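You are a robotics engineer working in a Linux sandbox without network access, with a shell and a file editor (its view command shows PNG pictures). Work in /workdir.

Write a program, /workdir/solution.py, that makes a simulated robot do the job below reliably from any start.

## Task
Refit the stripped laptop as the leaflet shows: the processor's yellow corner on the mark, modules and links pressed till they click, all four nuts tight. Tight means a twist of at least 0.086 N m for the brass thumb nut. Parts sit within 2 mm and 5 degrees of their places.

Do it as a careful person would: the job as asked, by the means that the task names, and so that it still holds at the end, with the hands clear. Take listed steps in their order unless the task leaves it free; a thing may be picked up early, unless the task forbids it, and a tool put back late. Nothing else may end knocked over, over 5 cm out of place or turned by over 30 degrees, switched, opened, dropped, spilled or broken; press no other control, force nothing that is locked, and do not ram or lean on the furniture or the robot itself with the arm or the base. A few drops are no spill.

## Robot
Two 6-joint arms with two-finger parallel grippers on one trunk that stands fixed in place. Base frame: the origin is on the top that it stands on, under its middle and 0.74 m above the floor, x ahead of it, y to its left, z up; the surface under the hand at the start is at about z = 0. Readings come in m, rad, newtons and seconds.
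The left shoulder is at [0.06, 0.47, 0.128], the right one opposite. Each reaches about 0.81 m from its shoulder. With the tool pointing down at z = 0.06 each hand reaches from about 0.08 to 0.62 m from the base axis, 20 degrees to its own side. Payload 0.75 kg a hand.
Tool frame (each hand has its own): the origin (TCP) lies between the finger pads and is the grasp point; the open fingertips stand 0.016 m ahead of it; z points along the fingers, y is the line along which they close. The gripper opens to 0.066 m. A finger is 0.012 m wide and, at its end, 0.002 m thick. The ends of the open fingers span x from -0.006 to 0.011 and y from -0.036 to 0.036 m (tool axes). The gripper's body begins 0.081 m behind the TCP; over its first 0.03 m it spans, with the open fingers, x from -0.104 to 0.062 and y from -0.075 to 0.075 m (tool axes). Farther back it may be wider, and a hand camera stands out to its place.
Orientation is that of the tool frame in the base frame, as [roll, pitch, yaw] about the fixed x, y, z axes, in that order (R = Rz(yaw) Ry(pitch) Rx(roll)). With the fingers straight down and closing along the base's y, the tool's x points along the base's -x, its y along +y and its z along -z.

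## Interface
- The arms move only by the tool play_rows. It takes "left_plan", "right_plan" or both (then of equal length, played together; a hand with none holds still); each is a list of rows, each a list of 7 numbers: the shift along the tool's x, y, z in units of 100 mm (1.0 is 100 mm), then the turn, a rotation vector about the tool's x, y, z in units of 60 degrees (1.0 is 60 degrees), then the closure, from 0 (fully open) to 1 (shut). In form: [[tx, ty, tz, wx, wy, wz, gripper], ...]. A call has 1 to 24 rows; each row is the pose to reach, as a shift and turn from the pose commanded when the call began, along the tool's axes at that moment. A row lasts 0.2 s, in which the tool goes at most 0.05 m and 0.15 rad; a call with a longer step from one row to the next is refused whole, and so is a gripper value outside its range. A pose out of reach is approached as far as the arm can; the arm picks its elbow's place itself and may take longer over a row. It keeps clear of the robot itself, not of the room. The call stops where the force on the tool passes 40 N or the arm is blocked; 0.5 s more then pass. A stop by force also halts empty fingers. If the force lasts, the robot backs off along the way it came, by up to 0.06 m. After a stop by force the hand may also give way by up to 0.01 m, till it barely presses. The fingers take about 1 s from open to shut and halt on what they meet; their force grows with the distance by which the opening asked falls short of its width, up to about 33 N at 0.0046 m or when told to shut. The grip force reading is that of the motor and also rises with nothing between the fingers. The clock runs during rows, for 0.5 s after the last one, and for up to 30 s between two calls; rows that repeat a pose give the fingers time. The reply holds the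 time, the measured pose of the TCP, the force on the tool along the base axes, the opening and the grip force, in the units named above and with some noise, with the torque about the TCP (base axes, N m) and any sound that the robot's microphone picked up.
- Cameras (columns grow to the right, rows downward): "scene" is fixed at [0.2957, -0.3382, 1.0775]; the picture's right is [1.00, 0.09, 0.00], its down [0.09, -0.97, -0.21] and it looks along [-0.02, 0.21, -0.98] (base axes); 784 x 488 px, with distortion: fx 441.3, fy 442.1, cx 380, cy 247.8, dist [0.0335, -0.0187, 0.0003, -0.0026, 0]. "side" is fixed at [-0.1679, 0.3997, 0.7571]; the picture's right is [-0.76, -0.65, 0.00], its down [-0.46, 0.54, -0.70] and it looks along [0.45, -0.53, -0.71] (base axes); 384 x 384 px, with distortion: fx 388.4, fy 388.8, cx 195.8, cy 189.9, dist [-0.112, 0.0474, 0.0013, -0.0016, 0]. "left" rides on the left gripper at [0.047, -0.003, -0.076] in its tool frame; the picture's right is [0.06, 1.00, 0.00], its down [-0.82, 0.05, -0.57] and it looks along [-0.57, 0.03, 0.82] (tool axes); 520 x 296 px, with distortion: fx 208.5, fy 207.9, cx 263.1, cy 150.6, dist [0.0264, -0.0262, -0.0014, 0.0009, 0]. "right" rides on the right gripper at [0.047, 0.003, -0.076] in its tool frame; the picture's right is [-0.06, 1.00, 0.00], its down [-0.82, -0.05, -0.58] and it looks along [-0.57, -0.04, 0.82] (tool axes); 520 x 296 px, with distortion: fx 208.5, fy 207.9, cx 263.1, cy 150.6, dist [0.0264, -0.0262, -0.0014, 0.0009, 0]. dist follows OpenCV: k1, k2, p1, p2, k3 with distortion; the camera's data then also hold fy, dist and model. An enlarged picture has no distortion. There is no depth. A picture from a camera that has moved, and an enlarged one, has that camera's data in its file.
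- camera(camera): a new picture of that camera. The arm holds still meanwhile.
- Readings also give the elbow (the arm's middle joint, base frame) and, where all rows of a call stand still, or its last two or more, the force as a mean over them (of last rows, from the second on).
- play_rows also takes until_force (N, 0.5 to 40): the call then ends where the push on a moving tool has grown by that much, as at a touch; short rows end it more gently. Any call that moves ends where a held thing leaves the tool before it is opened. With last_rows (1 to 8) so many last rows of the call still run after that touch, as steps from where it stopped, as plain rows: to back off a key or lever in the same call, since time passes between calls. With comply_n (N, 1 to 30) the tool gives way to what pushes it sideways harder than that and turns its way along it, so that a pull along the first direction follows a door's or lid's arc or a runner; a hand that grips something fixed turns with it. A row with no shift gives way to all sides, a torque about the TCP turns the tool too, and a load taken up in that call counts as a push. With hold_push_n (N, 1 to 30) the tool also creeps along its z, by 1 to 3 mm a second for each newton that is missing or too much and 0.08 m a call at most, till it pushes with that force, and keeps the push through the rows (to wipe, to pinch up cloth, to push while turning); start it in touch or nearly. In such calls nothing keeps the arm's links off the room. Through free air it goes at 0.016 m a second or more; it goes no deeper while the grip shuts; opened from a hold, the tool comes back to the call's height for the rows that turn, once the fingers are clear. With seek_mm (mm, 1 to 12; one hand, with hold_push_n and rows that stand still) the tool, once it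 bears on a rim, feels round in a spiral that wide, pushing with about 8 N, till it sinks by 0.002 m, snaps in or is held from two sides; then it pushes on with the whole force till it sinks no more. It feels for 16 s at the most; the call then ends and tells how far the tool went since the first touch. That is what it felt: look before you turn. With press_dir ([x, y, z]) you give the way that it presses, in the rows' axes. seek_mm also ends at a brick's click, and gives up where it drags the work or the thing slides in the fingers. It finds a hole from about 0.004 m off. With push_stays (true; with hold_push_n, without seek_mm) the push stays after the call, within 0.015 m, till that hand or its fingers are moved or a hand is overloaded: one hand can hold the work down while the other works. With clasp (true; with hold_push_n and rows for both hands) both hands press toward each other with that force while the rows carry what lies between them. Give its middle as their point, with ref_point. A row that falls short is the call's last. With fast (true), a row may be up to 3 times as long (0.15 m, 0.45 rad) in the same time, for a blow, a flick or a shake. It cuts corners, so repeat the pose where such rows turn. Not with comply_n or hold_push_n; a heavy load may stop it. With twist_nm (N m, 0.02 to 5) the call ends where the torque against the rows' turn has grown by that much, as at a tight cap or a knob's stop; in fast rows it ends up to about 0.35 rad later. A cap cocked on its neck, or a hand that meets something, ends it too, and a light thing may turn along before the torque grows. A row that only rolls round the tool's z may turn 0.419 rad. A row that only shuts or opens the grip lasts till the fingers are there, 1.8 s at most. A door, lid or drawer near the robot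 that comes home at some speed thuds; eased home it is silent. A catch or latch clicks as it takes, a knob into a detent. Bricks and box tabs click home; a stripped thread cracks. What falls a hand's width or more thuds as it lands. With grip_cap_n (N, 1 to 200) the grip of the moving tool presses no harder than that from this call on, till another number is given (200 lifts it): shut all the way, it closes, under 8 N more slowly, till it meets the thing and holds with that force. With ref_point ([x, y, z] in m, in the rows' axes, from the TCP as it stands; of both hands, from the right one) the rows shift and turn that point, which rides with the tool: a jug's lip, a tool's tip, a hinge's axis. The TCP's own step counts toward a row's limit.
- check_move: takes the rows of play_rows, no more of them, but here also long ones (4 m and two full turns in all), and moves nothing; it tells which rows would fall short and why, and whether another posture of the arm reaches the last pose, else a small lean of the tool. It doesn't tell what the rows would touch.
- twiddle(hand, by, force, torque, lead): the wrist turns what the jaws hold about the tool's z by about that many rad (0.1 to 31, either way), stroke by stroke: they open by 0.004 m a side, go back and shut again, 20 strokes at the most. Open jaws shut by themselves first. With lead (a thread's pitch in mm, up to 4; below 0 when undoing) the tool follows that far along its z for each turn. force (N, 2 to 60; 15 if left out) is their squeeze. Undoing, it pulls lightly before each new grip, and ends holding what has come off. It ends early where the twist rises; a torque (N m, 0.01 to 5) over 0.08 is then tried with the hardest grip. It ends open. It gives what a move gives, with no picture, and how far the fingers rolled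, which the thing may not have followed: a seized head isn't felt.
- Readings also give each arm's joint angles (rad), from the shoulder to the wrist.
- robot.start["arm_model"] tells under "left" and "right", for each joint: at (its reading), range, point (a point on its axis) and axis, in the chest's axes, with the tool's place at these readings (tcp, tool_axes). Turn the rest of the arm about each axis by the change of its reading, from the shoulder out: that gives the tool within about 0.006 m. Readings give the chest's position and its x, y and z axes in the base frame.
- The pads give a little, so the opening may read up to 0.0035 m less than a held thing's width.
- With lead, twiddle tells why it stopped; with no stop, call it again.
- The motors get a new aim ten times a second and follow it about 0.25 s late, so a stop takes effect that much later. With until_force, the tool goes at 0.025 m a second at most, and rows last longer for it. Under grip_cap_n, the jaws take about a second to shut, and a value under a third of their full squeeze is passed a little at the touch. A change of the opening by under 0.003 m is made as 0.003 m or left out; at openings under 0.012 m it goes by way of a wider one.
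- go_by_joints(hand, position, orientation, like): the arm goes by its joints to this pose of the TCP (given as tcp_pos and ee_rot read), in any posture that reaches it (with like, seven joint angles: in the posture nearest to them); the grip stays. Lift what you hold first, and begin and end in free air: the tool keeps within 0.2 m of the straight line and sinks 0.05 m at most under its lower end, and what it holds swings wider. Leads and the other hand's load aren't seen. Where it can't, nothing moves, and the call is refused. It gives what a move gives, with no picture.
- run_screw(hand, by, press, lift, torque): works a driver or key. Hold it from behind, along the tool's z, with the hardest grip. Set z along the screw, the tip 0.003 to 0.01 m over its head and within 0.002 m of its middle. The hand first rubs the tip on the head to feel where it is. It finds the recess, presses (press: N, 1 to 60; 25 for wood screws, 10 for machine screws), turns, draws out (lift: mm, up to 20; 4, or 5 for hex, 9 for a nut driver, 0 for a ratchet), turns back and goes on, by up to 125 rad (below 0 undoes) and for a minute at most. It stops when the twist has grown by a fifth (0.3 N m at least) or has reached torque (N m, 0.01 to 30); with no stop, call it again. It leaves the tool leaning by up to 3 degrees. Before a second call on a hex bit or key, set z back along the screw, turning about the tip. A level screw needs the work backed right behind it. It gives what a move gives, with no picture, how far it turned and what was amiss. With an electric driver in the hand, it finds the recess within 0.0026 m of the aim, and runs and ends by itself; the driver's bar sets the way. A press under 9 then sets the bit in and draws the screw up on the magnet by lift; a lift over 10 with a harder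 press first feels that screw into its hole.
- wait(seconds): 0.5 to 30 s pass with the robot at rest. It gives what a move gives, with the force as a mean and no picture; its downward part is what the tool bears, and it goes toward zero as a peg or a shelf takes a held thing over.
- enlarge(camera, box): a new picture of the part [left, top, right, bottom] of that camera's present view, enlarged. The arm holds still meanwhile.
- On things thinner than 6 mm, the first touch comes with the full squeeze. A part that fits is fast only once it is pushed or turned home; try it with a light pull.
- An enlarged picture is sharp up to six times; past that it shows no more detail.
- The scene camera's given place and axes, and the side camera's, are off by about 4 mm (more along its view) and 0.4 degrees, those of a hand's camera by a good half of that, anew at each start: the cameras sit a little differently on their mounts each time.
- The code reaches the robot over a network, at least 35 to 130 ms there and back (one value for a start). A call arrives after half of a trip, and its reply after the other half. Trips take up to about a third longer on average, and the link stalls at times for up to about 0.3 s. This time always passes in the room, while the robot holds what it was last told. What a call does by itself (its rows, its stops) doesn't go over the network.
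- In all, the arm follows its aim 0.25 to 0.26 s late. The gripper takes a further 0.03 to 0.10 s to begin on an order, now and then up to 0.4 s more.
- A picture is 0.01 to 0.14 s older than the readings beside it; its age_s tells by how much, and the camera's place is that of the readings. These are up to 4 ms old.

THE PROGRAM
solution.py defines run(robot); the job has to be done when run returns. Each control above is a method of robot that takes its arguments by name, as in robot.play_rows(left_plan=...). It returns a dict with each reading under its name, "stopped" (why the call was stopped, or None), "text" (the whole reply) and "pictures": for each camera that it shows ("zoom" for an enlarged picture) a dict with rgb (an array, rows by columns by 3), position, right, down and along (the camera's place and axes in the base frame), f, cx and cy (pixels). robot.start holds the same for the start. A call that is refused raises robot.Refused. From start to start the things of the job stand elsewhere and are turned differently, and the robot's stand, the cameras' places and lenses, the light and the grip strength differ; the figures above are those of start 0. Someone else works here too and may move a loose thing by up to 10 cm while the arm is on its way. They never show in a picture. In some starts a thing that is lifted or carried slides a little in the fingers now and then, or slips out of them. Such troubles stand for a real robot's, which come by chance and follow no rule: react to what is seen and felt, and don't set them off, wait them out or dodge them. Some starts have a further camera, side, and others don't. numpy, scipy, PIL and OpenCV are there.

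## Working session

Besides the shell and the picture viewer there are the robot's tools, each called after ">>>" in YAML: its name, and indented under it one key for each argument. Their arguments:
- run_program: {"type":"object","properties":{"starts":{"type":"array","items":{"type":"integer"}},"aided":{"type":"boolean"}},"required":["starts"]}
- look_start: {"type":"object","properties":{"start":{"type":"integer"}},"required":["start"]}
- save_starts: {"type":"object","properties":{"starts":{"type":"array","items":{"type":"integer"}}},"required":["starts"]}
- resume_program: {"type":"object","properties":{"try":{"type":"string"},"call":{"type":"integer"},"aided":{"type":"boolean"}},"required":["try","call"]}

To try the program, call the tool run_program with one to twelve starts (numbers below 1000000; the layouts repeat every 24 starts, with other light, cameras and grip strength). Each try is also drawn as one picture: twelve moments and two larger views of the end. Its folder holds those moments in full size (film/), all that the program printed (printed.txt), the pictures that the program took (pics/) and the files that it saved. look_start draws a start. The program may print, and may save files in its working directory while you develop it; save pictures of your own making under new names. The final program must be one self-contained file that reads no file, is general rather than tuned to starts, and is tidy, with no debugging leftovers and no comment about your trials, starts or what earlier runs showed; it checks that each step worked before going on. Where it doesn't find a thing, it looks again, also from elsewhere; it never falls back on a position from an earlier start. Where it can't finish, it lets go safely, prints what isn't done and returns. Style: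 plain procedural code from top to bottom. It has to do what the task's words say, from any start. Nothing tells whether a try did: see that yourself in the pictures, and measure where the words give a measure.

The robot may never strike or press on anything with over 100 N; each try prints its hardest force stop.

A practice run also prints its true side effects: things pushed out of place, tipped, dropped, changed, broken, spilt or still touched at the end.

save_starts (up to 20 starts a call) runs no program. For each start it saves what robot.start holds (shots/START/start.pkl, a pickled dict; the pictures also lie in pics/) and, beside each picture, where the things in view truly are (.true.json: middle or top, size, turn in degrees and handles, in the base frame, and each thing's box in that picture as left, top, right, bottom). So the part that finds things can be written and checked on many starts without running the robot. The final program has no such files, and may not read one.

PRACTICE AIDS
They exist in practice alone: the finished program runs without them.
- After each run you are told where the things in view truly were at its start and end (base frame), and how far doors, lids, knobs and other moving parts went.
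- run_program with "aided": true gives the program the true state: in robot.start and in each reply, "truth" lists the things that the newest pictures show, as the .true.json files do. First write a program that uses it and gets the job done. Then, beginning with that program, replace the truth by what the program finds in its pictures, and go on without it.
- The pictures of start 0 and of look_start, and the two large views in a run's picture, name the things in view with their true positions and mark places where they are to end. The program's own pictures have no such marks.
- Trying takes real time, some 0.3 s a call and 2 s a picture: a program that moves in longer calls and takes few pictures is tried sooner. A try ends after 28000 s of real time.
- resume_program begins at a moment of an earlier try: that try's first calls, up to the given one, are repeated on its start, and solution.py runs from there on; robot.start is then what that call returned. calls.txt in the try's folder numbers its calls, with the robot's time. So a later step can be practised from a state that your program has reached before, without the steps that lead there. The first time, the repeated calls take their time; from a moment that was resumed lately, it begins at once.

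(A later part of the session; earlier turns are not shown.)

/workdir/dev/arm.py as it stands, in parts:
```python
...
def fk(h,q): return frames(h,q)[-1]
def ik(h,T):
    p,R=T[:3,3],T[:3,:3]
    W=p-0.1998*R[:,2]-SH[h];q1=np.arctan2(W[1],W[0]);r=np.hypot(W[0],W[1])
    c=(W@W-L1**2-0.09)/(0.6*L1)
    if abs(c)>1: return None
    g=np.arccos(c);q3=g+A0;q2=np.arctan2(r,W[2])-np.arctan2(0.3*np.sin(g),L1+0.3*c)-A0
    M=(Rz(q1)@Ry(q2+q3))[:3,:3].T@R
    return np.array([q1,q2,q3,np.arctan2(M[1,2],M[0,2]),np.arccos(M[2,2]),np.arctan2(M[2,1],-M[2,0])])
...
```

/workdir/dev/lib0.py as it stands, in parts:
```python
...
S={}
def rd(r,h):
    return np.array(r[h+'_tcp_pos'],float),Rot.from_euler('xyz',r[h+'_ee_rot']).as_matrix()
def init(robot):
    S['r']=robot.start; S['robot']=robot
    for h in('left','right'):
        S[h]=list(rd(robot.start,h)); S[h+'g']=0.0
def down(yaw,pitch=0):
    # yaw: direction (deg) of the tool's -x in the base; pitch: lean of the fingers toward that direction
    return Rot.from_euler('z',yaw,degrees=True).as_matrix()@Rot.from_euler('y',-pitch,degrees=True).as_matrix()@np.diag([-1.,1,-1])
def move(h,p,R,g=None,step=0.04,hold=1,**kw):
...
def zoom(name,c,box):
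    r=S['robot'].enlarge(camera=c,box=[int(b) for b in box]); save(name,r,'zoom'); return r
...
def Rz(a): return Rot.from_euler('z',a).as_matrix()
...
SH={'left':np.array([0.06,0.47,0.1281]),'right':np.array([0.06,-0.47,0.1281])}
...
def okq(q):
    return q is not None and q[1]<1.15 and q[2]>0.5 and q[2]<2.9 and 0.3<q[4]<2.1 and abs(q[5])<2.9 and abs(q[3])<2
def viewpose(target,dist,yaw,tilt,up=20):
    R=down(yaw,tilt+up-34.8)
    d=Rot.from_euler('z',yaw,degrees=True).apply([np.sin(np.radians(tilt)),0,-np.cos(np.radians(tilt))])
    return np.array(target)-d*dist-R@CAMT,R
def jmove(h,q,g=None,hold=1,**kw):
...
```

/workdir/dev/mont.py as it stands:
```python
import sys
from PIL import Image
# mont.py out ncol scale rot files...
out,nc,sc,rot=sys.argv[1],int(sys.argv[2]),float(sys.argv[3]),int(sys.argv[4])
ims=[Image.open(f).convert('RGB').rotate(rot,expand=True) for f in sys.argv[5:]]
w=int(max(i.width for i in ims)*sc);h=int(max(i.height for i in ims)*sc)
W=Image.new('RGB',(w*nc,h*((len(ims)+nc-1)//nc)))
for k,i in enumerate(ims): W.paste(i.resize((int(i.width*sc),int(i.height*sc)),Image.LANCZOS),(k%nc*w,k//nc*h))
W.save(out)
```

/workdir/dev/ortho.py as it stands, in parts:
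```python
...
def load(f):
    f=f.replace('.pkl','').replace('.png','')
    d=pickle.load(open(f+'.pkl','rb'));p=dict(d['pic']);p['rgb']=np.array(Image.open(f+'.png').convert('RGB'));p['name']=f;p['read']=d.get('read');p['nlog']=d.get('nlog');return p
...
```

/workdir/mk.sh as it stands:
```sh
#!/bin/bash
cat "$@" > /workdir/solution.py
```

```bash
cd /workdir
cat > dev/e3.py <<'EOF'
import time
def chk(h,poses):
    p0,R0=S[h]
    rows=[[float(x) for x in [*(R0.T@(np.array(p)-p0)*10),*(Rot.from_matrix(R0.T@R).as_rotvec()/(np.pi/3)),0]] for p,R in poses]
    return S['robot'].check_move(**{h+'_plan':rows})
def gbj(h,p,R):
    q=ik(h,np.array(p),R);s=-1 if h=='left' else 1
    r=S['robot'].go_by_joints(hand=h,position=[float(x) for x in p],orientation=[float(x) for x in Rot.from_matrix(R).as_euler('xyz')],like=[float(x) for x in(s*q[0],q[1],0,q[2],s*q[3],q[4],s*q[5])])
    S['r']=r;S[h]=[np.array(p),R];print('gbj',r['time'],((rd(r,h)[0]-p)*1e3).round(1),((ik(h,*rd(r,h))-q)*1e3).round(0));return r
def run(robot):
    init(robot);t0=time.time()
    r=gbj('right',[0.3,-0.4,0.25],down(0));print([k for k in r if 'left' not in k])
    gbj('left',[0.3,0.2,0.15],down(-50));gbj('left',[0.3,0.2,0.15],down(-50));gbj('left',[0.3,0.2,0.145],down(-50))
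    r=jmove('left',ik('left',np.array([0.3,0.2,0.145]),down(-50)));print((rd(r,'left')[0]-[0.3,0.2,0.145])*1e3)
    print(chk('left',[([0.1,0.05,0.15],down(-50)),([0.1,0.05,0.03],down(-50))])['text'])
    print(chk('left',[([0.3,0.1,0.15],down(-50))])['text'])
    out=[]
    for yaw in(-180,-135,-90,-45,0,45,90):
        for x in np.arange(0.0,0.25,0.03):
            for y in np.arange(-0.09,0.25,0.03):
                p=np.array([x,y,0.02]);R=down(yaw)
                if not okq(ik('left',p,R)): continue
                if len(out)%1==0:
                    r=chk('left',[(np.array([.3,.2,.15]),down((yaw-50)/2)),(np.array([.3,.2,.15]),R),(p+[0,0,.08],R),(p,R)]) if 0 else chk('left',[(p+[0,0,.08],R),(p,R)])
                out.append((yaw,x,y,r['text']))
    pickle.dump(out,open('out.pkl','wb'));print(len(out),time.time()-t0)
    k=0
    for h,t,d,yaw,tilt,bx in[('left',[.351,-.008,.03],.13,-60,70,1),('left',[.351,-.008,.03],.13,-100,65,1),('left',[.235,.06,.03],.13,-100,70,1),('left',[.235,.06,.03],.13,-60,65,1),
           ('left',[.47,-.02,.02],.22,-60,62,0),('left',[.47,.05,.02],.16,-70,65,0),('left',[.47,.03,.02],.18,-20,55,0),('left',[.47,.05,.02],.18,-40,40,0),('left',[.474,.17,.02],.16,-10,60,0),('left',[.474,.33,.02],.16,0,60,0),('left',[.474,.259,.02],.26,0,30,0),('left',[.474,.259,.02],.26,-60,25,0),('left',[.55,.1,.1],.3,-70,65,2)]:
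        q=ik(h,*viewpose(t,d,yaw,tilt,22))
        if q is not None and q[4]>-1.5 and abs(q[3])<2.9:
            p,R=fk(h,q)
            try: gbj(h,p+[0,0,.06],R);move(h,p,R);zoom(f'x{k}',h,[[163,10,363,124],[198,30,328,104],[0,0,520,296]][bx]);zoom(f'w{k}',h,[100,0,420,182]);move(h,p+[0,0,.08],R)
            except robot.Refused as e: print('refused',k,e)
        else: print('skip',k,q)
        k+=1
EOF
sed -i "s/^    print(h,'t',r\['time'\],'cmd'.*$/    if r['stopped'] or np.linalg.norm(pm-p)>0.02: print(h,'off',r['stopped'],(pm-p)*1e3)/" dev/lib0.py
./mk.sh dev/lib0.py dev/e3.py
```

```text
(no output)
```

>>> run_program:
  starts: [14]
  aided: true

```text
start 14: the program ran to its end; ended at 143 s after 755 calls; force stops 0; side effects: none; picture: runs/011_start14/film.png
truly, at the start (base frame, m): blower fan middle [0.352, 0.205, 0.014], turned -77.0 degrees; blue marked speaker middle [0.22, 0.239, 0.014], turned -63.0 degrees; blower fan middle [0.398, -0.259, 0.014], turned 100.0 degrees; red marked speaker middle [0.236, -0.256, 0.014], turned 9.0 degrees; processor middle [0.381, -0.356, 0.017], turned -90.0 degrees; copper heat sink middle [0.464, -0.041, 0.017], turned -90.0 degrees; purple port board middle [0.306, -0.355, 0.02], turned -90.0 degrees; flat battery middle [0.474, 0.259, 0.015], turned -90.0 degrees; memory module middle [0.393, 0.289, 0.018], turned -90.0 degrees; solid state drive middle [0.473, -0.281, 0.019], turned -90.0 degrees; memory module middle [0.331, 0.289, 0.018], turned -90.0 degrees; solid state drive middle [0.473, -0.396, 0.019], turned -90.0 degrees; radio card middle [0.269, 0.289, 0.018], turned -90.0 degrees; yellow link middle [0.54, -0.415, 0.004], turned 18.0 degrees; red link middle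 [0.239, -0.453, 0.012], turned -34.0 degrees; brass thumb nut middle [0.159, 0.063, 0.005], turned -5.0 degrees
truly, at the end (base frame, m): blower fan middle [0.352, 0.205, 0.014], turned -77.0 degrees; blue marked speaker middle [0.22, 0.239, 0.014], turned -63.0 degrees; blower fan middle [0.398, -0.259, 0.014], turned 100.0 degrees; red marked speaker middle [0.236, -0.256, 0.014], turned 9.0 degrees; processor middle [0.381, -0.356, 0.017], turned -90.0 degrees; copper heat sink middle [0.464, -0.041, 0.017], turned -90.0 degrees; purple port board middle [0.306, -0.355, 0.02], turned -90.0 degrees; flat battery middle [0.474, 0.259, 0.015], turned -90.0 degrees; memory module middle [0.393, 0.289, 0.018], turned -90.0 degrees; solid state drive middle [0.473, -0.281, 0.019], turned -90.0 degrees; memory module middle [0.331, 0.289, 0.018], turned -90.0 degrees; solid state drive middle [0.473, -0.396, 0.019], turned -90.0 degrees; radio card middle [0.269, 0.289, 0.018], turned -90.0 degrees; yellow link middle [0.54, -0.415, 0.004], turned 18.0 degrees; red link middle [0.239, -0.453, 0.012], turned -34.0 degrees; brass thumb nut middle [0.159, 0.063, 0.005], turned -5.0 degrees
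gbj 1.2 [ 3.1  0.8 -4.2] [-1. 19. -2.  0. -3. -2.]
['stopped', 'text', 'time', 'right_tcp_pos', 'right_ee_rot', 'right_force', 'right_moment', 'right_opening', 'right_finger_force', 'right_joint angles', 'right_elbow', 'chest position', 'chest axes', 'truth', 'pictures']
gbj 2.7 [-0.4  0.6 -0.8] [-0.  2.  1.  1.  3. -7.]
gbj 3.5 [-0.4  0.7 -1.2] [-0.  2.  2.  2.  1. -8.]
gbj 4.4 [ 0.   0.3 -0.6] [-0.  3. -2.  2.  4. -8.]
[-0.6  0.9 -2. ]
left hand would fall short: row 1, 2 (row 1: the arm would meet the robot's body; short by 0.063 m and 0.0 rad; no clear posture reaches the last pose from here; it does with the tool turned by [-0.332, 0.401, 0.0] rad about the base axes)
every row is in reach
688 152.945650100708
skip 0 [-1.0109  0.3127  2.0534 -3.0043  0.2245  3.0273]
gbj 84.6 [-3.6  2.8 -8.7] [-1.  4. 17.  3. -1.  4.]
left off None [ -2.2291   2.5784 -20.5967]
gbj 89.2 [ 0.5  0.6 -9.2] [ 4. 25. -1.  1.  6.  7.]
gbj 96.0 [ 2.1  0.8 -8.4] [  4.  21.  -3. -36.   5.  36.]
gbj 102.0 [-3.6  2.8 -9.3] [-1.  2. 20. -4. -2.  4.]
left off None [ -1.697    0.696  -22.5025]
gbj 106.3 [ 0.   0.2 -3.4] [ -1.   6.  -4.  19.   1. -14.]
left off None [ -2.0953   2.1355 -22.5753]
gbj 111.9 [-1.5  3.  -9.9] [ 1.  8. 12. -5.  2.  4.]
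left off None [ -0.3349   1.8388 -24.4135]
gbj 116.5 [-2.2  3.2 -9.1] [-1.  4. 18.  6.  1. -8.]
left off None [  0.3981   0.6286 -21.876 ]
gbj 121.2 [  0.9   1.  -12.1] [  2.  29.  -7. -14.  10.  10.]
gbj 125.5 [-0.6 -0.7 -7.6] [-4. 20. -2. -8.  7. 10.]
gbj 130.1 [-0.9  2.2 -7.1] [ 1.  3. 18.  4. -6. -6.]
gbj 134.8 [-1.9  0.6 -7.2] [-3.  5. 16.  7. -1. -8.]
gbj 139.6 [  2.4  -0.4 -13.6] [ -4.  27.  -4.  20.   6. -13.]
```

```bash
cd /workdir && python3 - <<'EOF'
import pickle,numpy as np,re
o=pickle.load(open('runs/011_start14/out.pkl','rb'))
D={(y,round(a,2),round(b,2)):t for y,a,b,t in o}
for b in np.arange(0.24,-0.1,-0.03):
    s=f'{b:5.2f} '
    for yaw in(-180,-135,-90,-45,0,45,90):
        for a in np.arange(0,0.25,.03):
            t=D.get((yaw,round(a,2),round(b,2)))
            s+=' ' if t is None else '.' if 'every' in t else ('B' if 'row 1, 2' in t else 'h' if 'row 1' in t else 'l') if 'body' in t else '?'
        s+=' | '
    print(s)
print({re.sub(r'[-\d.]+','',t)[:110] for *_,t in o})
EOF
python3 dev/mont.py /tmp/a.png 3 1 180 runs/011_start14/x{1,2,3,4,5,6,7,8,9,10,11,12}.png
```

```text
 0.24 BBBB..... | BBBB..... | BBBB..... | BBBB..... | BBBB..... | BBBB..... | B   ..... | 
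 0.21 BBBBl.... | BBBBl.... | BBBBl.... | BBBBl.... | BBBBl.... | BBBBl.... |      .... | 
 0.18 BBBBB.... | BBBBB.... | BBBBB.... | BBBBB.... | BBBBB.... | BBBBB.... |      .... | 
 0.15 BBBBB.... | BBBBB.... | BBBBB.... | BBBBB.... | BBBBB.... | BBBBB.... |      .... | 
 0.12 BBBBB.... | BBBBB.... | BBBBB.... | BBBBB.... | BBBBB.... | BBBBB.... |      .... | 
 0.09 BBBBB.... | BBBBB.... | BBBBB.... | BBBBB.... | BBBBB.... | BBBBB.... |       ... | 
 0.06 BBBBBB... | BBBBBB... | BBBBBB... | BBBBBB... | BBBBBB... | BBBBBB... |       ... | 
 0.03 BBBBBB... | BBBBBB... | BBBBBB... | BBBBBB... | BBBBBB... | BBBBBB... |       ... | 
 0.00 BBBBBB... | BBBBBB... | BBBBBB... | BBBBBB... | BBBBBB... | BBBBBB... |       ... | 
-0.03 BBBBBB... | BBBBBB... | BBBBBB... | BBBBBB... | BBBBBB... | BBBBBB... |        .. | 
-0.06 BBBBBBB.. | BBBBBBB.. | BBBBBBB.. | BBBBBBB.. | BBBBBBB.. | BBBBBBB.. |        .. | 
-0.09 BBBBBBB.? | BBBBBBB.? | BBBBBBB.? | BBBBBBB.? | BBBBBBB.? | BBBBBBB.? |        .? | 
{"left hand would fall short: row  (row : the arm would meet the robot's body; short by  m and  rad; no clear po", 'left hand would fall short: row  (row : the arm is stretched; short by  m and  rad; another posture of the arm', "left hand would fall short: row ,  (row : the arm would meet the robot's body; short by  m and  rad; no clear ", 'every row is in reach'}
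```

View /tmp/a.png

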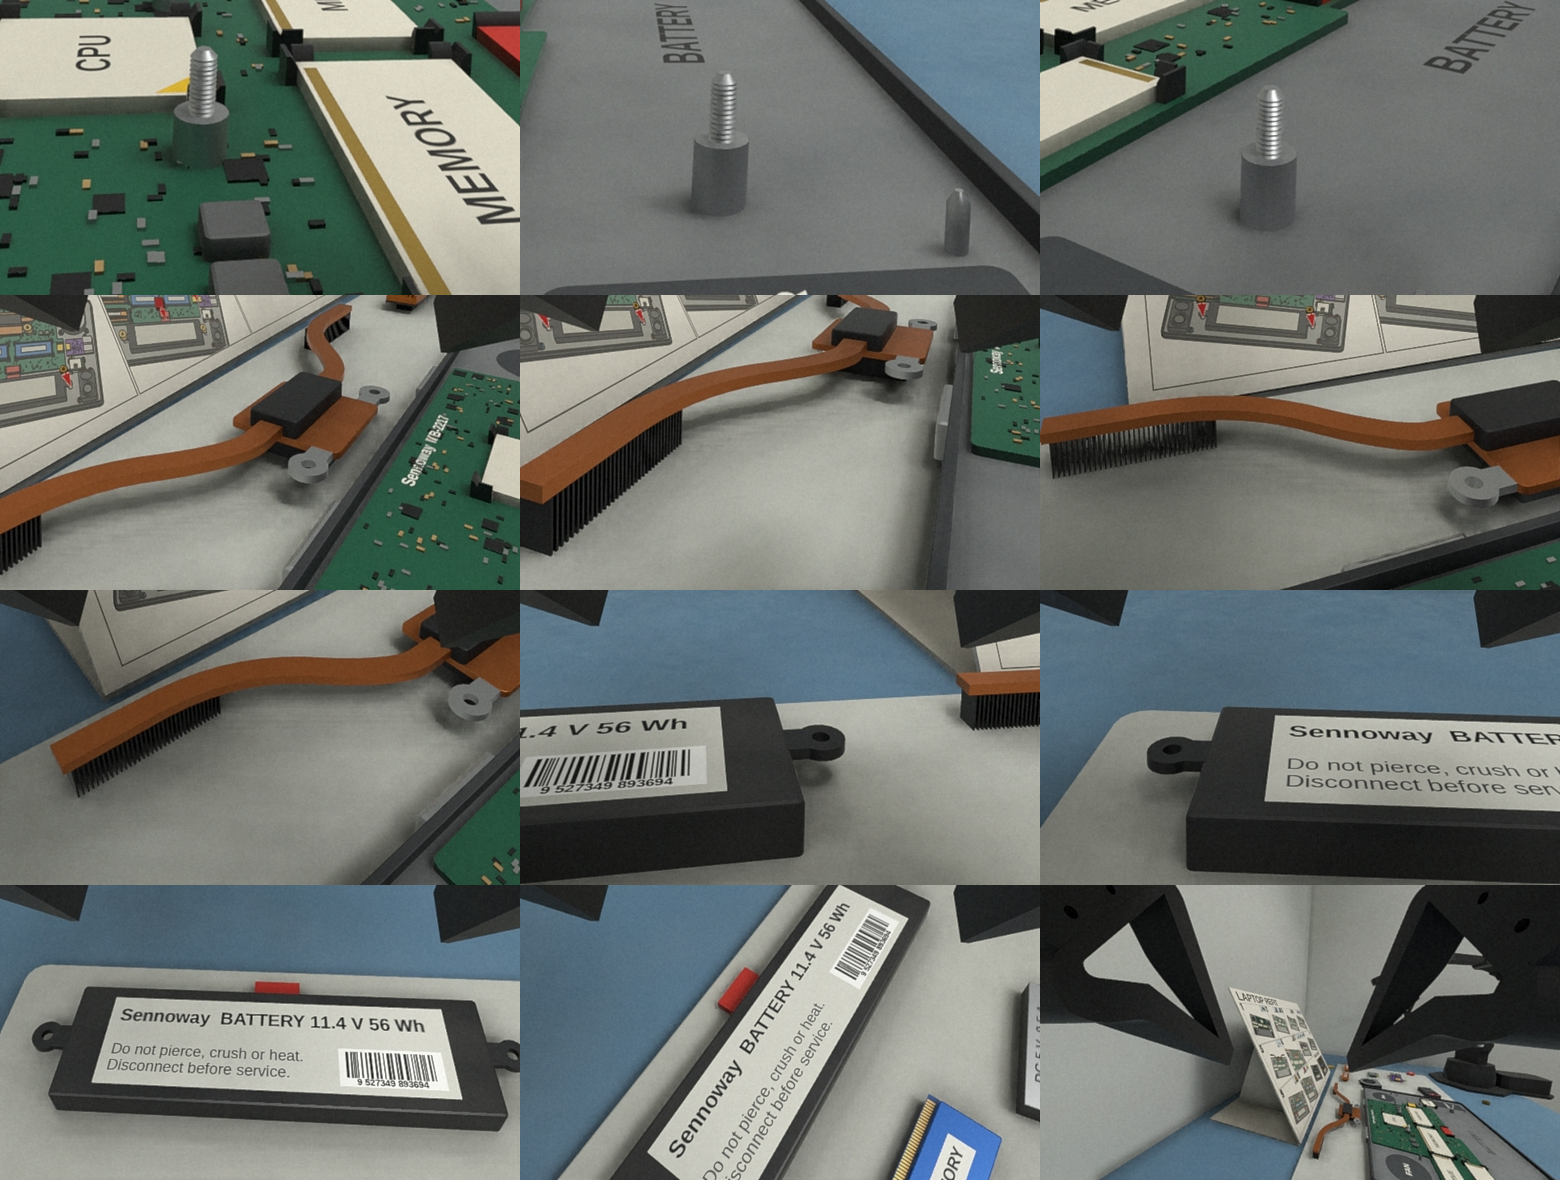

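```bash
cd /workdir && cat > dev/e4.py <<'EOF'
import re
def chk(h,poses):
    p0,R0=S[h]
    rows=[[float(x) for x in [*(R0.T@(np.array(p)-p0)*10),*(Rot.from_matrix(R0.T@R).as_rotvec()/(np.pi/3)),0]] for p,R in poses]
    return S['robot'].check_move(**{h+'_plan':rows})
def run(robot):
    init(robot);out=[]
    jmove('right',ik('right',np.array([0.3,-0.45,0.25]),down(0)));jmove('left',ik('left',np.array([0.3,0.2,0.15]),down(0)))
    for z,lean,ld,yaw in((.02,0,0,0),(.1,0,0,0),(.25,0,0,0),(.02,20,180,0),(.02,35,180,0),(.02,50,180,0),(.02,35,180,-170),(.02,50,180,-170),(.02,30,-90,-90),(.02,50,-90,-90),(.02,50,-120,-120),(.02,70,-120,-120)):
        s=f'z{z} lean{lean} dir{ld} yaw{yaw}: '
        R=Rot.from_rotvec(np.radians(lean)*np.array([np.sin(np.radians(ld)),-np.cos(np.radians(ld)),0])).as_matrix()@down(yaw)
        for y in(0.35,.25,.15,.1,.05,0,-.05):
            t=chk('left',[([.28,y,z],R),([-.1,y,z],R)])['text'];m=re.search(r'row (\d): ([^;]*); short by ([\d.]+)',t)
            if not m: s+=f' {y}:free';continue
            x=-.1+float(m[3]);q=ik('left',np.array([x,y,z]),R);out.append((z,lean,ld,yaw,y,x,q,t))
            s+=f' {y}:'+(f'{x:.3f}({np.degrees(q[0]):.0f},{np.degrees(q[1]):.0f})' if m[1]=='2' and q is not None else 'X')+('' if 'body' in m[2] else m[2][-9:])
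        print(s)
    pickle.dump(out,open('out.pkl','wb'))
EOF
./mk.sh dev/lib0.py dev/e4.py; cd dev; python3 - <<'EOF'
import pickle,json,numpy as np,cv2
for s in range(24):
    st=pickle.load(open(f'../shots/{s}/start.pkl','rb'));p=st['pictures']['scene'];im=p['rgb'].astype(float)
    r,g,b=np.moveaxis(im,2,0);m=((r>1.5*b)&(g>1.25*b)&(r>g)&(r>70)).astype('u1')
    n,l,stt,c=cv2.connectedComponentsWithStats(m);o=[]
    for k in range(1,n):
        d=np.array(p['along'])+np.array(p['right'])*(c[k,0]-p['cx'])/p['f']+np.array(p['down'])*(c[k,1]-p['cy'])/p['f'];X=np.array(p['position'])+d*(0.008-p['position'][2])/d[2]
        if 10<stt[k,4]<130 and -0.1<X[0]<0.2 and abs(X[1])<.5: o.append(X)
    th=json.load(open(f'../shots/{s}/pics/000_scene.true.json'))['things']
    def lean(X): return int(np.degrees(np.arcsin(np.clip((0.23*(0.47-abs(X[1]))+0.06-X[0])/1.026/0.216,0,1))))
    print(s,' '.join(f'({X[0]:.2f},{X[1]:.2f}):{lean(X)}' for X in o),'|',' '.join(f"{t['name'][:4]}({t['centre'][0]:.2f},{t['centre'][1]:.2f},{t['yaw']:.0f}):{lean(t['centre'])}" for t in th if lean(t['centre'])>0))
EOF
```

```text
0 (0.09,0.05):18 (0.09,-0.11):12 (0.10,-0.21):5 (0.09,-0.26):5 | bras(0.09,0.05,67):17
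1 (0.09,0.24):6 (0.14,0.04):5 (0.06,-0.05):24 (0.16,-0.20):0 | bras(0.08,0.25,-156):7
2 (0.18,0.21):0 (0.13,-0.09):4 (0.07,0.09):20 | 
3 (0.07,0.26):10 (0.11,0.17):4 (0.04,-0.07):30 (0.07,-0.15):15 | bras(0.12,0.18,-94):1
4 (0.17,-0.27):0 (0.11,-0.11):7 (0.07,0.11):19 | red (0.02,-0.19,84):28
5 (0.07,0.16):15 (0.13,-0.02):7 (0.11,-0.11):9 | bras(0.07,0.15,121):16
6 (0.12,0.02):12 (0.17,-0.33):0 (0.10,-0.29):0 | blue(0.09,0.19,-21):10
7 (0.14,-0.11):0 (0.06,0.16):17 (0.14,-0.26):0 | red (0.02,-0.23,52):25 bras(0.06,0.17,123):17
8 (0.14,-0.17):0 (0.13,-0.11):2 (0.13,-0.02):8 (0.13,0.06):6 | bras(0.13,0.05,160):7
9 (0.06,-0.15):20 (0.17,0.15):0 (0.19,0.21):0 | blue(0.09,0.26,132):4 red (0.10,-0.03,80):16
10 (0.11,0.05):11 (0.11,-0.05):11 (0.13,-0.11):2 | red (0.08,-0.27,7):6 bras(0.11,-0.06,-16):10
11 (0.14,-0.04):3 (0.14,0.03):5 (0.08,-0.21):9 (0.07,0.19):15 | blue(0.07,0.11,111):20 bras(0.13,0.04,-133):8
12 (0.13,0.15):0 (0.09,-0.05):16 | blue(0.07,0.11,6):18 red (0.07,-0.16,133):16
13 (0.18,0.23):0 (0.03,0.25):21 (0.14,-0.09):0 (0.10,-0.14):8 | 
14 (0.10,-0.27):1 (0.16,0.07):0 (0.10,-0.01):17 (0.19,0.31):0 | 
15 (0.14,-0.06):4 (0.06,0.12):21 | blue(0.04,0.23,-19):20 red (0.07,-0.27,-107):8
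16 (0.20,0.15):0 (0.13,0.06):7 (0.09,-0.29):2 (0.11,-0.33):0 | blue(0.06,0.14,-116):18 bras(0.13,0.04,-75):7
17 (0.18,-0.26):0 (0.11,0.20):3 | blue(0.10,0.01,36):18
18 (0.11,-0.25):0 (0.15,-0.11):0 (0.14,0.07):3 | bras(0.14,0.07,-38):3
19 (0.12,0.17):3 (0.12,0.04):10 (0.12,-0.13):4 | bras(0.12,0.16,107):3
20 (0.09,0.22):7 | 
21 (0.10,0.15):8 (0.18,-0.25):0 (0.07,-0.12):18 | blue(0.02,0.14,86):31 red (0.09,-0.21,168):7
22 (0.18,-0.24):0 (0.10,-0.19):7 (0.07,0.25):9 | red (0.10,-0.06,-151):14
23 (0.03,0.08):32 (0.08,-0.29):5 (0.20,-0.45):0 | bras(0.03,0.08,57):31
```

>>> run_program:
  starts: [14]
  aided: true

```text
start 14: the program ran to its end; ended at 13 s after 86 calls; force stops 0; side effects: none; picture: runs/012_start14/film.png
truly, at the start (base frame, m): blower fan middle [0.352, 0.205, 0.014], turned -77.0 degrees; blue marked speaker middle [0.22, 0.239, 0.014], turned -63.0 degrees; blower fan middle [0.398, -0.259, 0.014], turned 100.0 degrees; red marked speaker middle [0.236, -0.256, 0.014], turned 9.0 degrees; processor middle [0.381, -0.356, 0.017], turned -90.0 degrees; copper heat sink middle [0.464, -0.041, 0.017], turned -90.0 degrees; purple port board middle [0.306, -0.355, 0.02], turned -90.0 degrees; flat battery middle [0.474, 0.259, 0.015], turned -90.0 degrees; memory module middle [0.393, 0.289, 0.018], turned -90.0 degrees; solid state drive middle [0.473, -0.281, 0.019], turned -90.0 degrees; memory module middle [0.331, 0.289, 0.018], turned -90.0 degrees; solid state drive middle [0.473, -0.396, 0.019], turned -90.0 degrees; radio card middle [0.269, 0.289, 0.018], turned -90.0 degrees; yellow link middle [0.54, -0.415, 0.004], turned 18.0 degrees; red link middle [0.239, -0.453, 0.012], turned -34.0 degrees;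 brass thumb nut middle [0.159, 0.063, 0.005], turned -5.0 degrees
truly, at the end (base frame, m): blower fan middle [0.352, 0.205, 0.014], turned -77.0 degrees; blue marked speaker middle [0.22, 0.239, 0.014], turned -63.0 degrees; blower fan middle [0.398, -0.259, 0.014], turned 100.0 degrees; red marked speaker middle [0.236, -0.256, 0.014], turned 9.0 degrees; processor middle [0.381, -0.356, 0.017], turned -90.0 degrees; copper heat sink middle [0.464, -0.041, 0.017], turned -90.0 degrees; purple port board middle [0.306, -0.355, 0.02], turned -90.0 degrees; flat battery middle [0.474, 0.259, 0.015], turned -90.0 degrees; memory module middle [0.393, 0.289, 0.018], turned -90.0 degrees; solid state drive middle [0.473, -0.281, 0.019], turned -90.0 degrees; memory module middle [0.331, 0.289, 0.018], turned -90.0 degrees; solid state drive middle [0.473, -0.396, 0.019], turned -90.0 degrees; radio card middle [0.269, 0.289, 0.018], turned -90.0 degrees; yellow link middle [0.54, -0.415, 0.004], turned 18.0 degrees; red link middle [0.239, -0.453, 0.012], turned -34.0 degrees; brass thumb nut middle [0.159, 0.063, 0.005], turned -5.0 degrees
z0.02 lean0 dir0 yaw0:  0.35:0.185(-44,-19) 0.25:0.113(-76,-8) 0.15:0.136(-77,8) 0.1:0.148(-77,16) 0.05:0.159(-77,24) 0:0.170(-77,33) -0.05:0.182(-77,43)
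z0.1 lean0 dir0 yaw0:  0.35:0.142(-56,-38) 0.25:0.112(-77,-19) 0.15:0.136(-77,-0) 0.1:0.148(-77,9) 0.05:0.160(-77,18) 0:0.171(-77,27) -0.05:0.182(-77,39)
z0.25 lean0 dir0 yaw0:  0.35:0.090(-76,-45) 0.25:0.114(-76,-25) 0.15:0.139(-76,-6) 0.1:0.149(-76,4) 0.05:0.162(-76,15) 0:Xstretched -0.05:Xstretched
z0.02 lean20 dir180 yaw0:  0.35:0.166(-35,-9) 0.25:0.043(-77,-6) 0.15:0.066(-77,10) 0.1:0.078(-77,17) 0.05:0.090(-77,25) 0:0.102(-77,34) -0.05:0.114(-77,44)
z0.02 lean35 dir180 yaw0:  0.35:0.154(-30,1) 0.25:-0.003(-77,-1) 0.15:0.020(-77,13) 0.1:0.031(-77,20) 0.05:0.060(-75,28) 0:0.054(-77,36) -0.05:Xshoulder)
z0.02 lean50 dir180 yaw0:  0.35:0.151(-26,12) 0.25:-0.042(-77,7) 0.15:-0.018(-77,19) 0.1:0.017(-73,26) 0.05:0.060(-70,34) 0:0.051(-73,41) -0.05:Xshoulder)
z0.02 lean35 dir180 yaw-170:  0.35:0.160(-29,2) 0.25:-0.001(-76,-1) 0.15:0.020(-77,13) 0.1:0.032(-77,20) 0.05:0.051(-76,28) 0:0.056(-77,36) -0.05:Xshoulder)
z0.02 lean50 dir180 yaw-170:  0.35:0.153(-26,13) 0.25:-0.040(-76,7) 0.15:-0.017(-77,19) 0.1:0.016(-74,26) 0.05:0.050(-71,34) 0:0.054(-73,41) -0.05:Xshoulder)
z0.02 lean30 dir-90 yaw-90:  0.35:0.228(-7,-13) 0.25:0.088(-77,-23) 0.15:0.111(-77,-3) 0.1:0.123(-77,5) 0.05:0.134(-77,12) 0:0.145(-77,19) -0.05:0.156(-77,27)
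z0.02 lean50 dir-90 yaw-90:  0.35:0.241(10,2) 0.25:0.147(-38,-8) 0.15:0.099(-77,0) 0.1:0.111(-77,7) 0.05:0.122(-77,13) 0:0.134(-77,19) -0.05:0.145(-77,25)
z0.02 lean50 dir-120 yaw-120:  0.35:0.209(3,7) 0.25:0.071(-45,-6) 0.15:0.025(-78,3) 0.1:0.037(-77,9) 0.05:0.050(-77,15) 0:0.089(-73,22) -0.05:0.089(-75,28)
z0.02 lean70 dir-120 yaw-120:  0.35:0.203(10,23) 0.25:0.133(-19,21)shoulder) 0.15:0.052(-61,21)shoulder) 0.1:0.013(-77,22) 0.05:0.025(-77,25) 0:0.086(-69,30) -0.05:0.086(-71,34)
```

```bash
cd /workdir && cat > dev/e4.py <<'EOF'
import re
def chk(h,poses):
    p0,R0=S[h]
    rows=[[float(x) for x in [*(R0.T@(np.array(p)-p0)*10),*(Rot.from_matrix(R0.T@R).as_rotvec()/(np.pi/3)),0]] for p,R in poses]
    return S['robot'].check_move(**{h+'_plan':rows})
def run(robot):
    init(robot);out=[]
    jmove('left',ik('left',np.array([0.3,0.45,0.25]),down(0)))
    for az in(-16,60):
      jmove('right',ik('right',SH['right']+Rz(np.radians(az))@[.3,0,0],down(az)))
      d=Rz(np.radians(az))@[1,0,0]
      for z in(.02,.08):
       for lean,ld in((0,0),(15,180),(30,180),(45,180),(60,180),(30,90),(20,0)):
        s=f'az{az} z{z} lean{lean} dir{ld}: ';ld+=az
        for yaw in(0,45,90,135,165):
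            R=Rot.from_rotvec(np.radians(lean)*np.array([np.sin(np.radians(ld)),-np.cos(np.radians(ld)),0])).as_matrix()@down(yaw+az)
            b=np.r_[SH['right'][:2],z]
            t=chk('right',[(b+.3*d,R),(b+.05*d,R)])['text'];m=re.search(r'row (\d): ([^;]*); short by ([\d.]+)',t)
            if not m: s+=f' {yaw}:free';continue
            x=.05+float(m[3]);q=ik('right',b+x*d,R)
            s+=f' {yaw}:'+(f'{x:.3f}({np.degrees(q[2]):.0f},{np.degrees(q[4]):.0f})' if m[1]=='2' and q is not None else 'X')+('' if 'body' in m[2] else m[2][-9:])
        print(s)
EOF
./mk.sh dev/lib0.py dev/e4.py; cd dev; python3 - <<'EOF'
import pickle,json,numpy as np,cv2
for s in range(24):
    th=json.load(open(f'../shots/{s}/pics/000_scene.true.json'))['things']
    def d(X): return np.hypot(X[0]-.06,abs(X[1])-.47)
    x=' '.join(f"{t['name'][:6]}({t['centre'][0]:.3f},{t['centre'][1]:.3f},{t['yaw']:.0f}):{d(t['centre']):.3f}" for t in th if d(t['centre'])<0.2)
    if x: print(s,x)
EOF
```

```text
0 yellow(0.192,-0.507,-85):0.137
1 yellow(0.227,-0.416,119):0.176
2 red li(0.223,-0.446,151):0.165
3 blower(0.213,-0.380,158):0.178
5 yellow(0.214,-0.404,112):0.168
6 red li(0.219,-0.454,-159):0.160
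7 blower(0.214,-0.487,166):0.155
9 red li(0.192,-0.399,36):0.150
10 red li(0.199,-0.520,104):0.148
14 red li(0.239,-0.453,-34):0.180
15 red li(0.230,-0.420,87):0.177
16 red ma(0.213,-0.353,159):0.193
17 red ma(0.184,-0.320,173):0.195
19 blower(0.250,-0.448,-88):0.191
23 yellow(0.199,-0.452,9):0.140
```

>>> run_program:
  starts: [14]
  aided: true

```text
start 14: the program ran to its end; ended at 22 s after 143 calls; force stops 0; side effects: none; picture: runs/013_start14/film.png
truly, at the start (base frame, m): blower fan middle [0.352, 0.205, 0.014], turned -77.0 degrees; blue marked speaker middle [0.22, 0.239, 0.014], turned -63.0 degrees; blower fan middle [0.398, -0.259, 0.014], turned 100.0 degrees; red marked speaker middle [0.236, -0.256, 0.014], turned 9.0 degrees; processor middle [0.381, -0.356, 0.017], turned -90.0 degrees; copper heat sink middle [0.464, -0.041, 0.017], turned -90.0 degrees; purple port board middle [0.306, -0.355, 0.02], turned -90.0 degrees; flat battery middle [0.474, 0.259, 0.015], turned -90.0 degrees; memory module middle [0.393, 0.289, 0.018], turned -90.0 degrees; solid state drive middle [0.473, -0.281, 0.019], turned -90.0 degrees; memory module middle [0.331, 0.289, 0.018], turned -90.0 degrees; solid state drive middle [0.473, -0.396, 0.019], turned -90.0 degrees; radio card middle [0.269, 0.289, 0.018], turned -90.0 degrees; yellow link middle [0.54, -0.415, 0.004], turned 18.0 degrees; red link middle [0.239, -0.453, 0.012], turned -34.0 degrees; brass thumb nut middle [0.159, 0.063, 0.005], turned -5.0 degrees
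truly, at the end (base frame, m): blower fan middle [0.352, 0.205, 0.014], turned -77.0 degrees; blue marked speaker middle [0.22, 0.239, 0.014], turned -63.0 degrees; blower fan middle [0.398, -0.259, 0.014], turned 100.0 degrees; red marked speaker middle [0.236, -0.256, 0.014], turned 9.0 degrees; processor middle [0.381, -0.356, 0.017], turned -90.0 degrees; copper heat sink middle [0.464, -0.041, 0.017], turned -90.0 degrees; purple port board middle [0.306, -0.355, 0.02], turned -90.0 degrees; flat battery middle [0.474, 0.259, 0.015], turned -90.0 degrees; memory module middle [0.393, 0.289, 0.018], turned -90.0 degrees; solid state drive middle [0.473, -0.281, 0.019], turned -90.0 degrees; memory module middle [0.331, 0.289, 0.018], turned -90.0 degrees; solid state drive middle [0.473, -0.396, 0.019], turned -90.0 degrees; radio card middle [0.269, 0.289, 0.018], turned -90.0 degrees; yellow link middle [0.54, -0.415, 0.004], turned 18.0 degrees; brass thumb nut middle [0.159, 0.063, 0.005], turned -5.0 degrees; brass thumb nut middle [0.187, 0.297, 0.013], turned -64.0 degrees
oulder)
az-16 z0.02 lean20 dir0:  0:0.200(162,24) 45:0.189(164,25) 90:0.216(159,22) 135:0.209(160,23) 165:0.247(154,21)
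az-16 z0.08 lean0 dir0:  0:0.122(154,68) 45:0.143(151,65) 90:0.156(149,64) 135:0.149(150,65) 165:0.130(153,67)
az-16 z0.08 lean15 dir180:  0:0.124(147,75) 45:0.141(144,74) 90:0.154(142,73) 135:0.145(144,74) 165:0.128(146,75)
az-16 z0.08 lean30 dir180:  0:0.127(141,83) 45:0.141(138,83) 90:0.151(136,83) 135:0.145(137,83) 165:0.131(140,83)
az-16 z0.08 lean45 dir180:  0:0.129(135,91) 45:0.132(134,91) 90:0.104(140,90) 135:0.138(133,92) 165:0.132(134,91)
az-16 z0.08 lean60 dir180:  0:0.130(130,99) 45:0.117(133,98) 90:0.114(134,98) 135:0.105(136,97) 165:0.132(130,99)
az-16 z0.08 lean30 dir90:  0:0.124(152,77) 45:0.140(150,75) 90:0.160(147,73) 135:0.191(143,70)shoulder) 165:Xshoulder)
az-16 z0.08 lean20 dir0:  0:0.126(162,60) 45:0.155(160,52) 90:0.168(158,49) 135:0.165(159,50) 165:0.163(159,50)
az60 z0.02 lean0 dir0:  0:0.137(160,48) 45:0.160(156,46) 90:0.170(154,45) 135:0.174(153,45) 165:0.157(156,46)
az60 z0.02 lean15 dir180:  0:0.124(154,58) 45:0.146(150,58) 90:0.157(148,58) 135:0.159(147,58) 165:0.134(152,58)
az60 z0.02 lean30 dir180:  0:0.117(147,67) 45:0.136(144,68) 90:0.147(141,68) 135:0.142(142,68) 165:0.126(146,68)
az60 z0.02 lean45 dir180:  0:0.114(141,76) 45:0.135(137,78) 90:0.148(134,79) 135:0.139(136,78) 165:0.123(139,77)
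az60 z0.02 lean60 dir180:  0:0.113(135,86) 45:0.134(130,88) 90:0.142(129,89) 135:0.139(129,89) 165:0.125(132,87)
az60 z0.02 lean30 dir90:  0:0.165(152,57) 45:0.173(151,57) 90:0.179(150,57) 135:0.280(131,58)shoulder) 165:Xshoulder)
az60 z0.02 lean20 dir0:  0:0.201(162,24) 45:0.187(164,25) 90:0.214(159,23) 135:0.212(160,23) 165:0.244(154,21)
az60 z0.08 lean0 dir0:  0:0.123(154,68) 45:0.139(152,66) 90:0.152(150,64) 135:0.147(150,65) 165:0.129(153,67)
az60 z0.08 lean15 dir180:  0:0.125(147,75) 45:0.137(145,74) 90:0.149(143,74) 135:0.144(144,74) 165:0.129(146,75)
az60 z0.08 lean30 dir180:  0:0.126(141,83) 45:0.139(138,83) 90:0.144(137,83) 135:0.144(137,83) 165:0.130(140,83)
az60 z0.08 lean45 dir180:  0:0.128(135,91) 45:0.126(136,91) 90:0.099(141,90) 135:0.136(133,91) 165:0.132(134,91)
az60 z0.08 lean60 dir180:  0:0.129(130,99) 45:0.118(133,98) 90:0.107(135,97) 135:0.104(136,97) 165:0.131(130,99)
az60 z0.08 lean30 dir90:  0:0.123(152,77) 45:0.137(151,75) 90:0.156(148,73) 135:0.182(144,71)shoulder) 165:Xshoulder)
az60 z0.08 lean20 dir0:  0:0.126(162,60) 45:0.152(160,53) 90:0.164(159,50) 135:0.162(159,50) 165:0.162(159,50)
```

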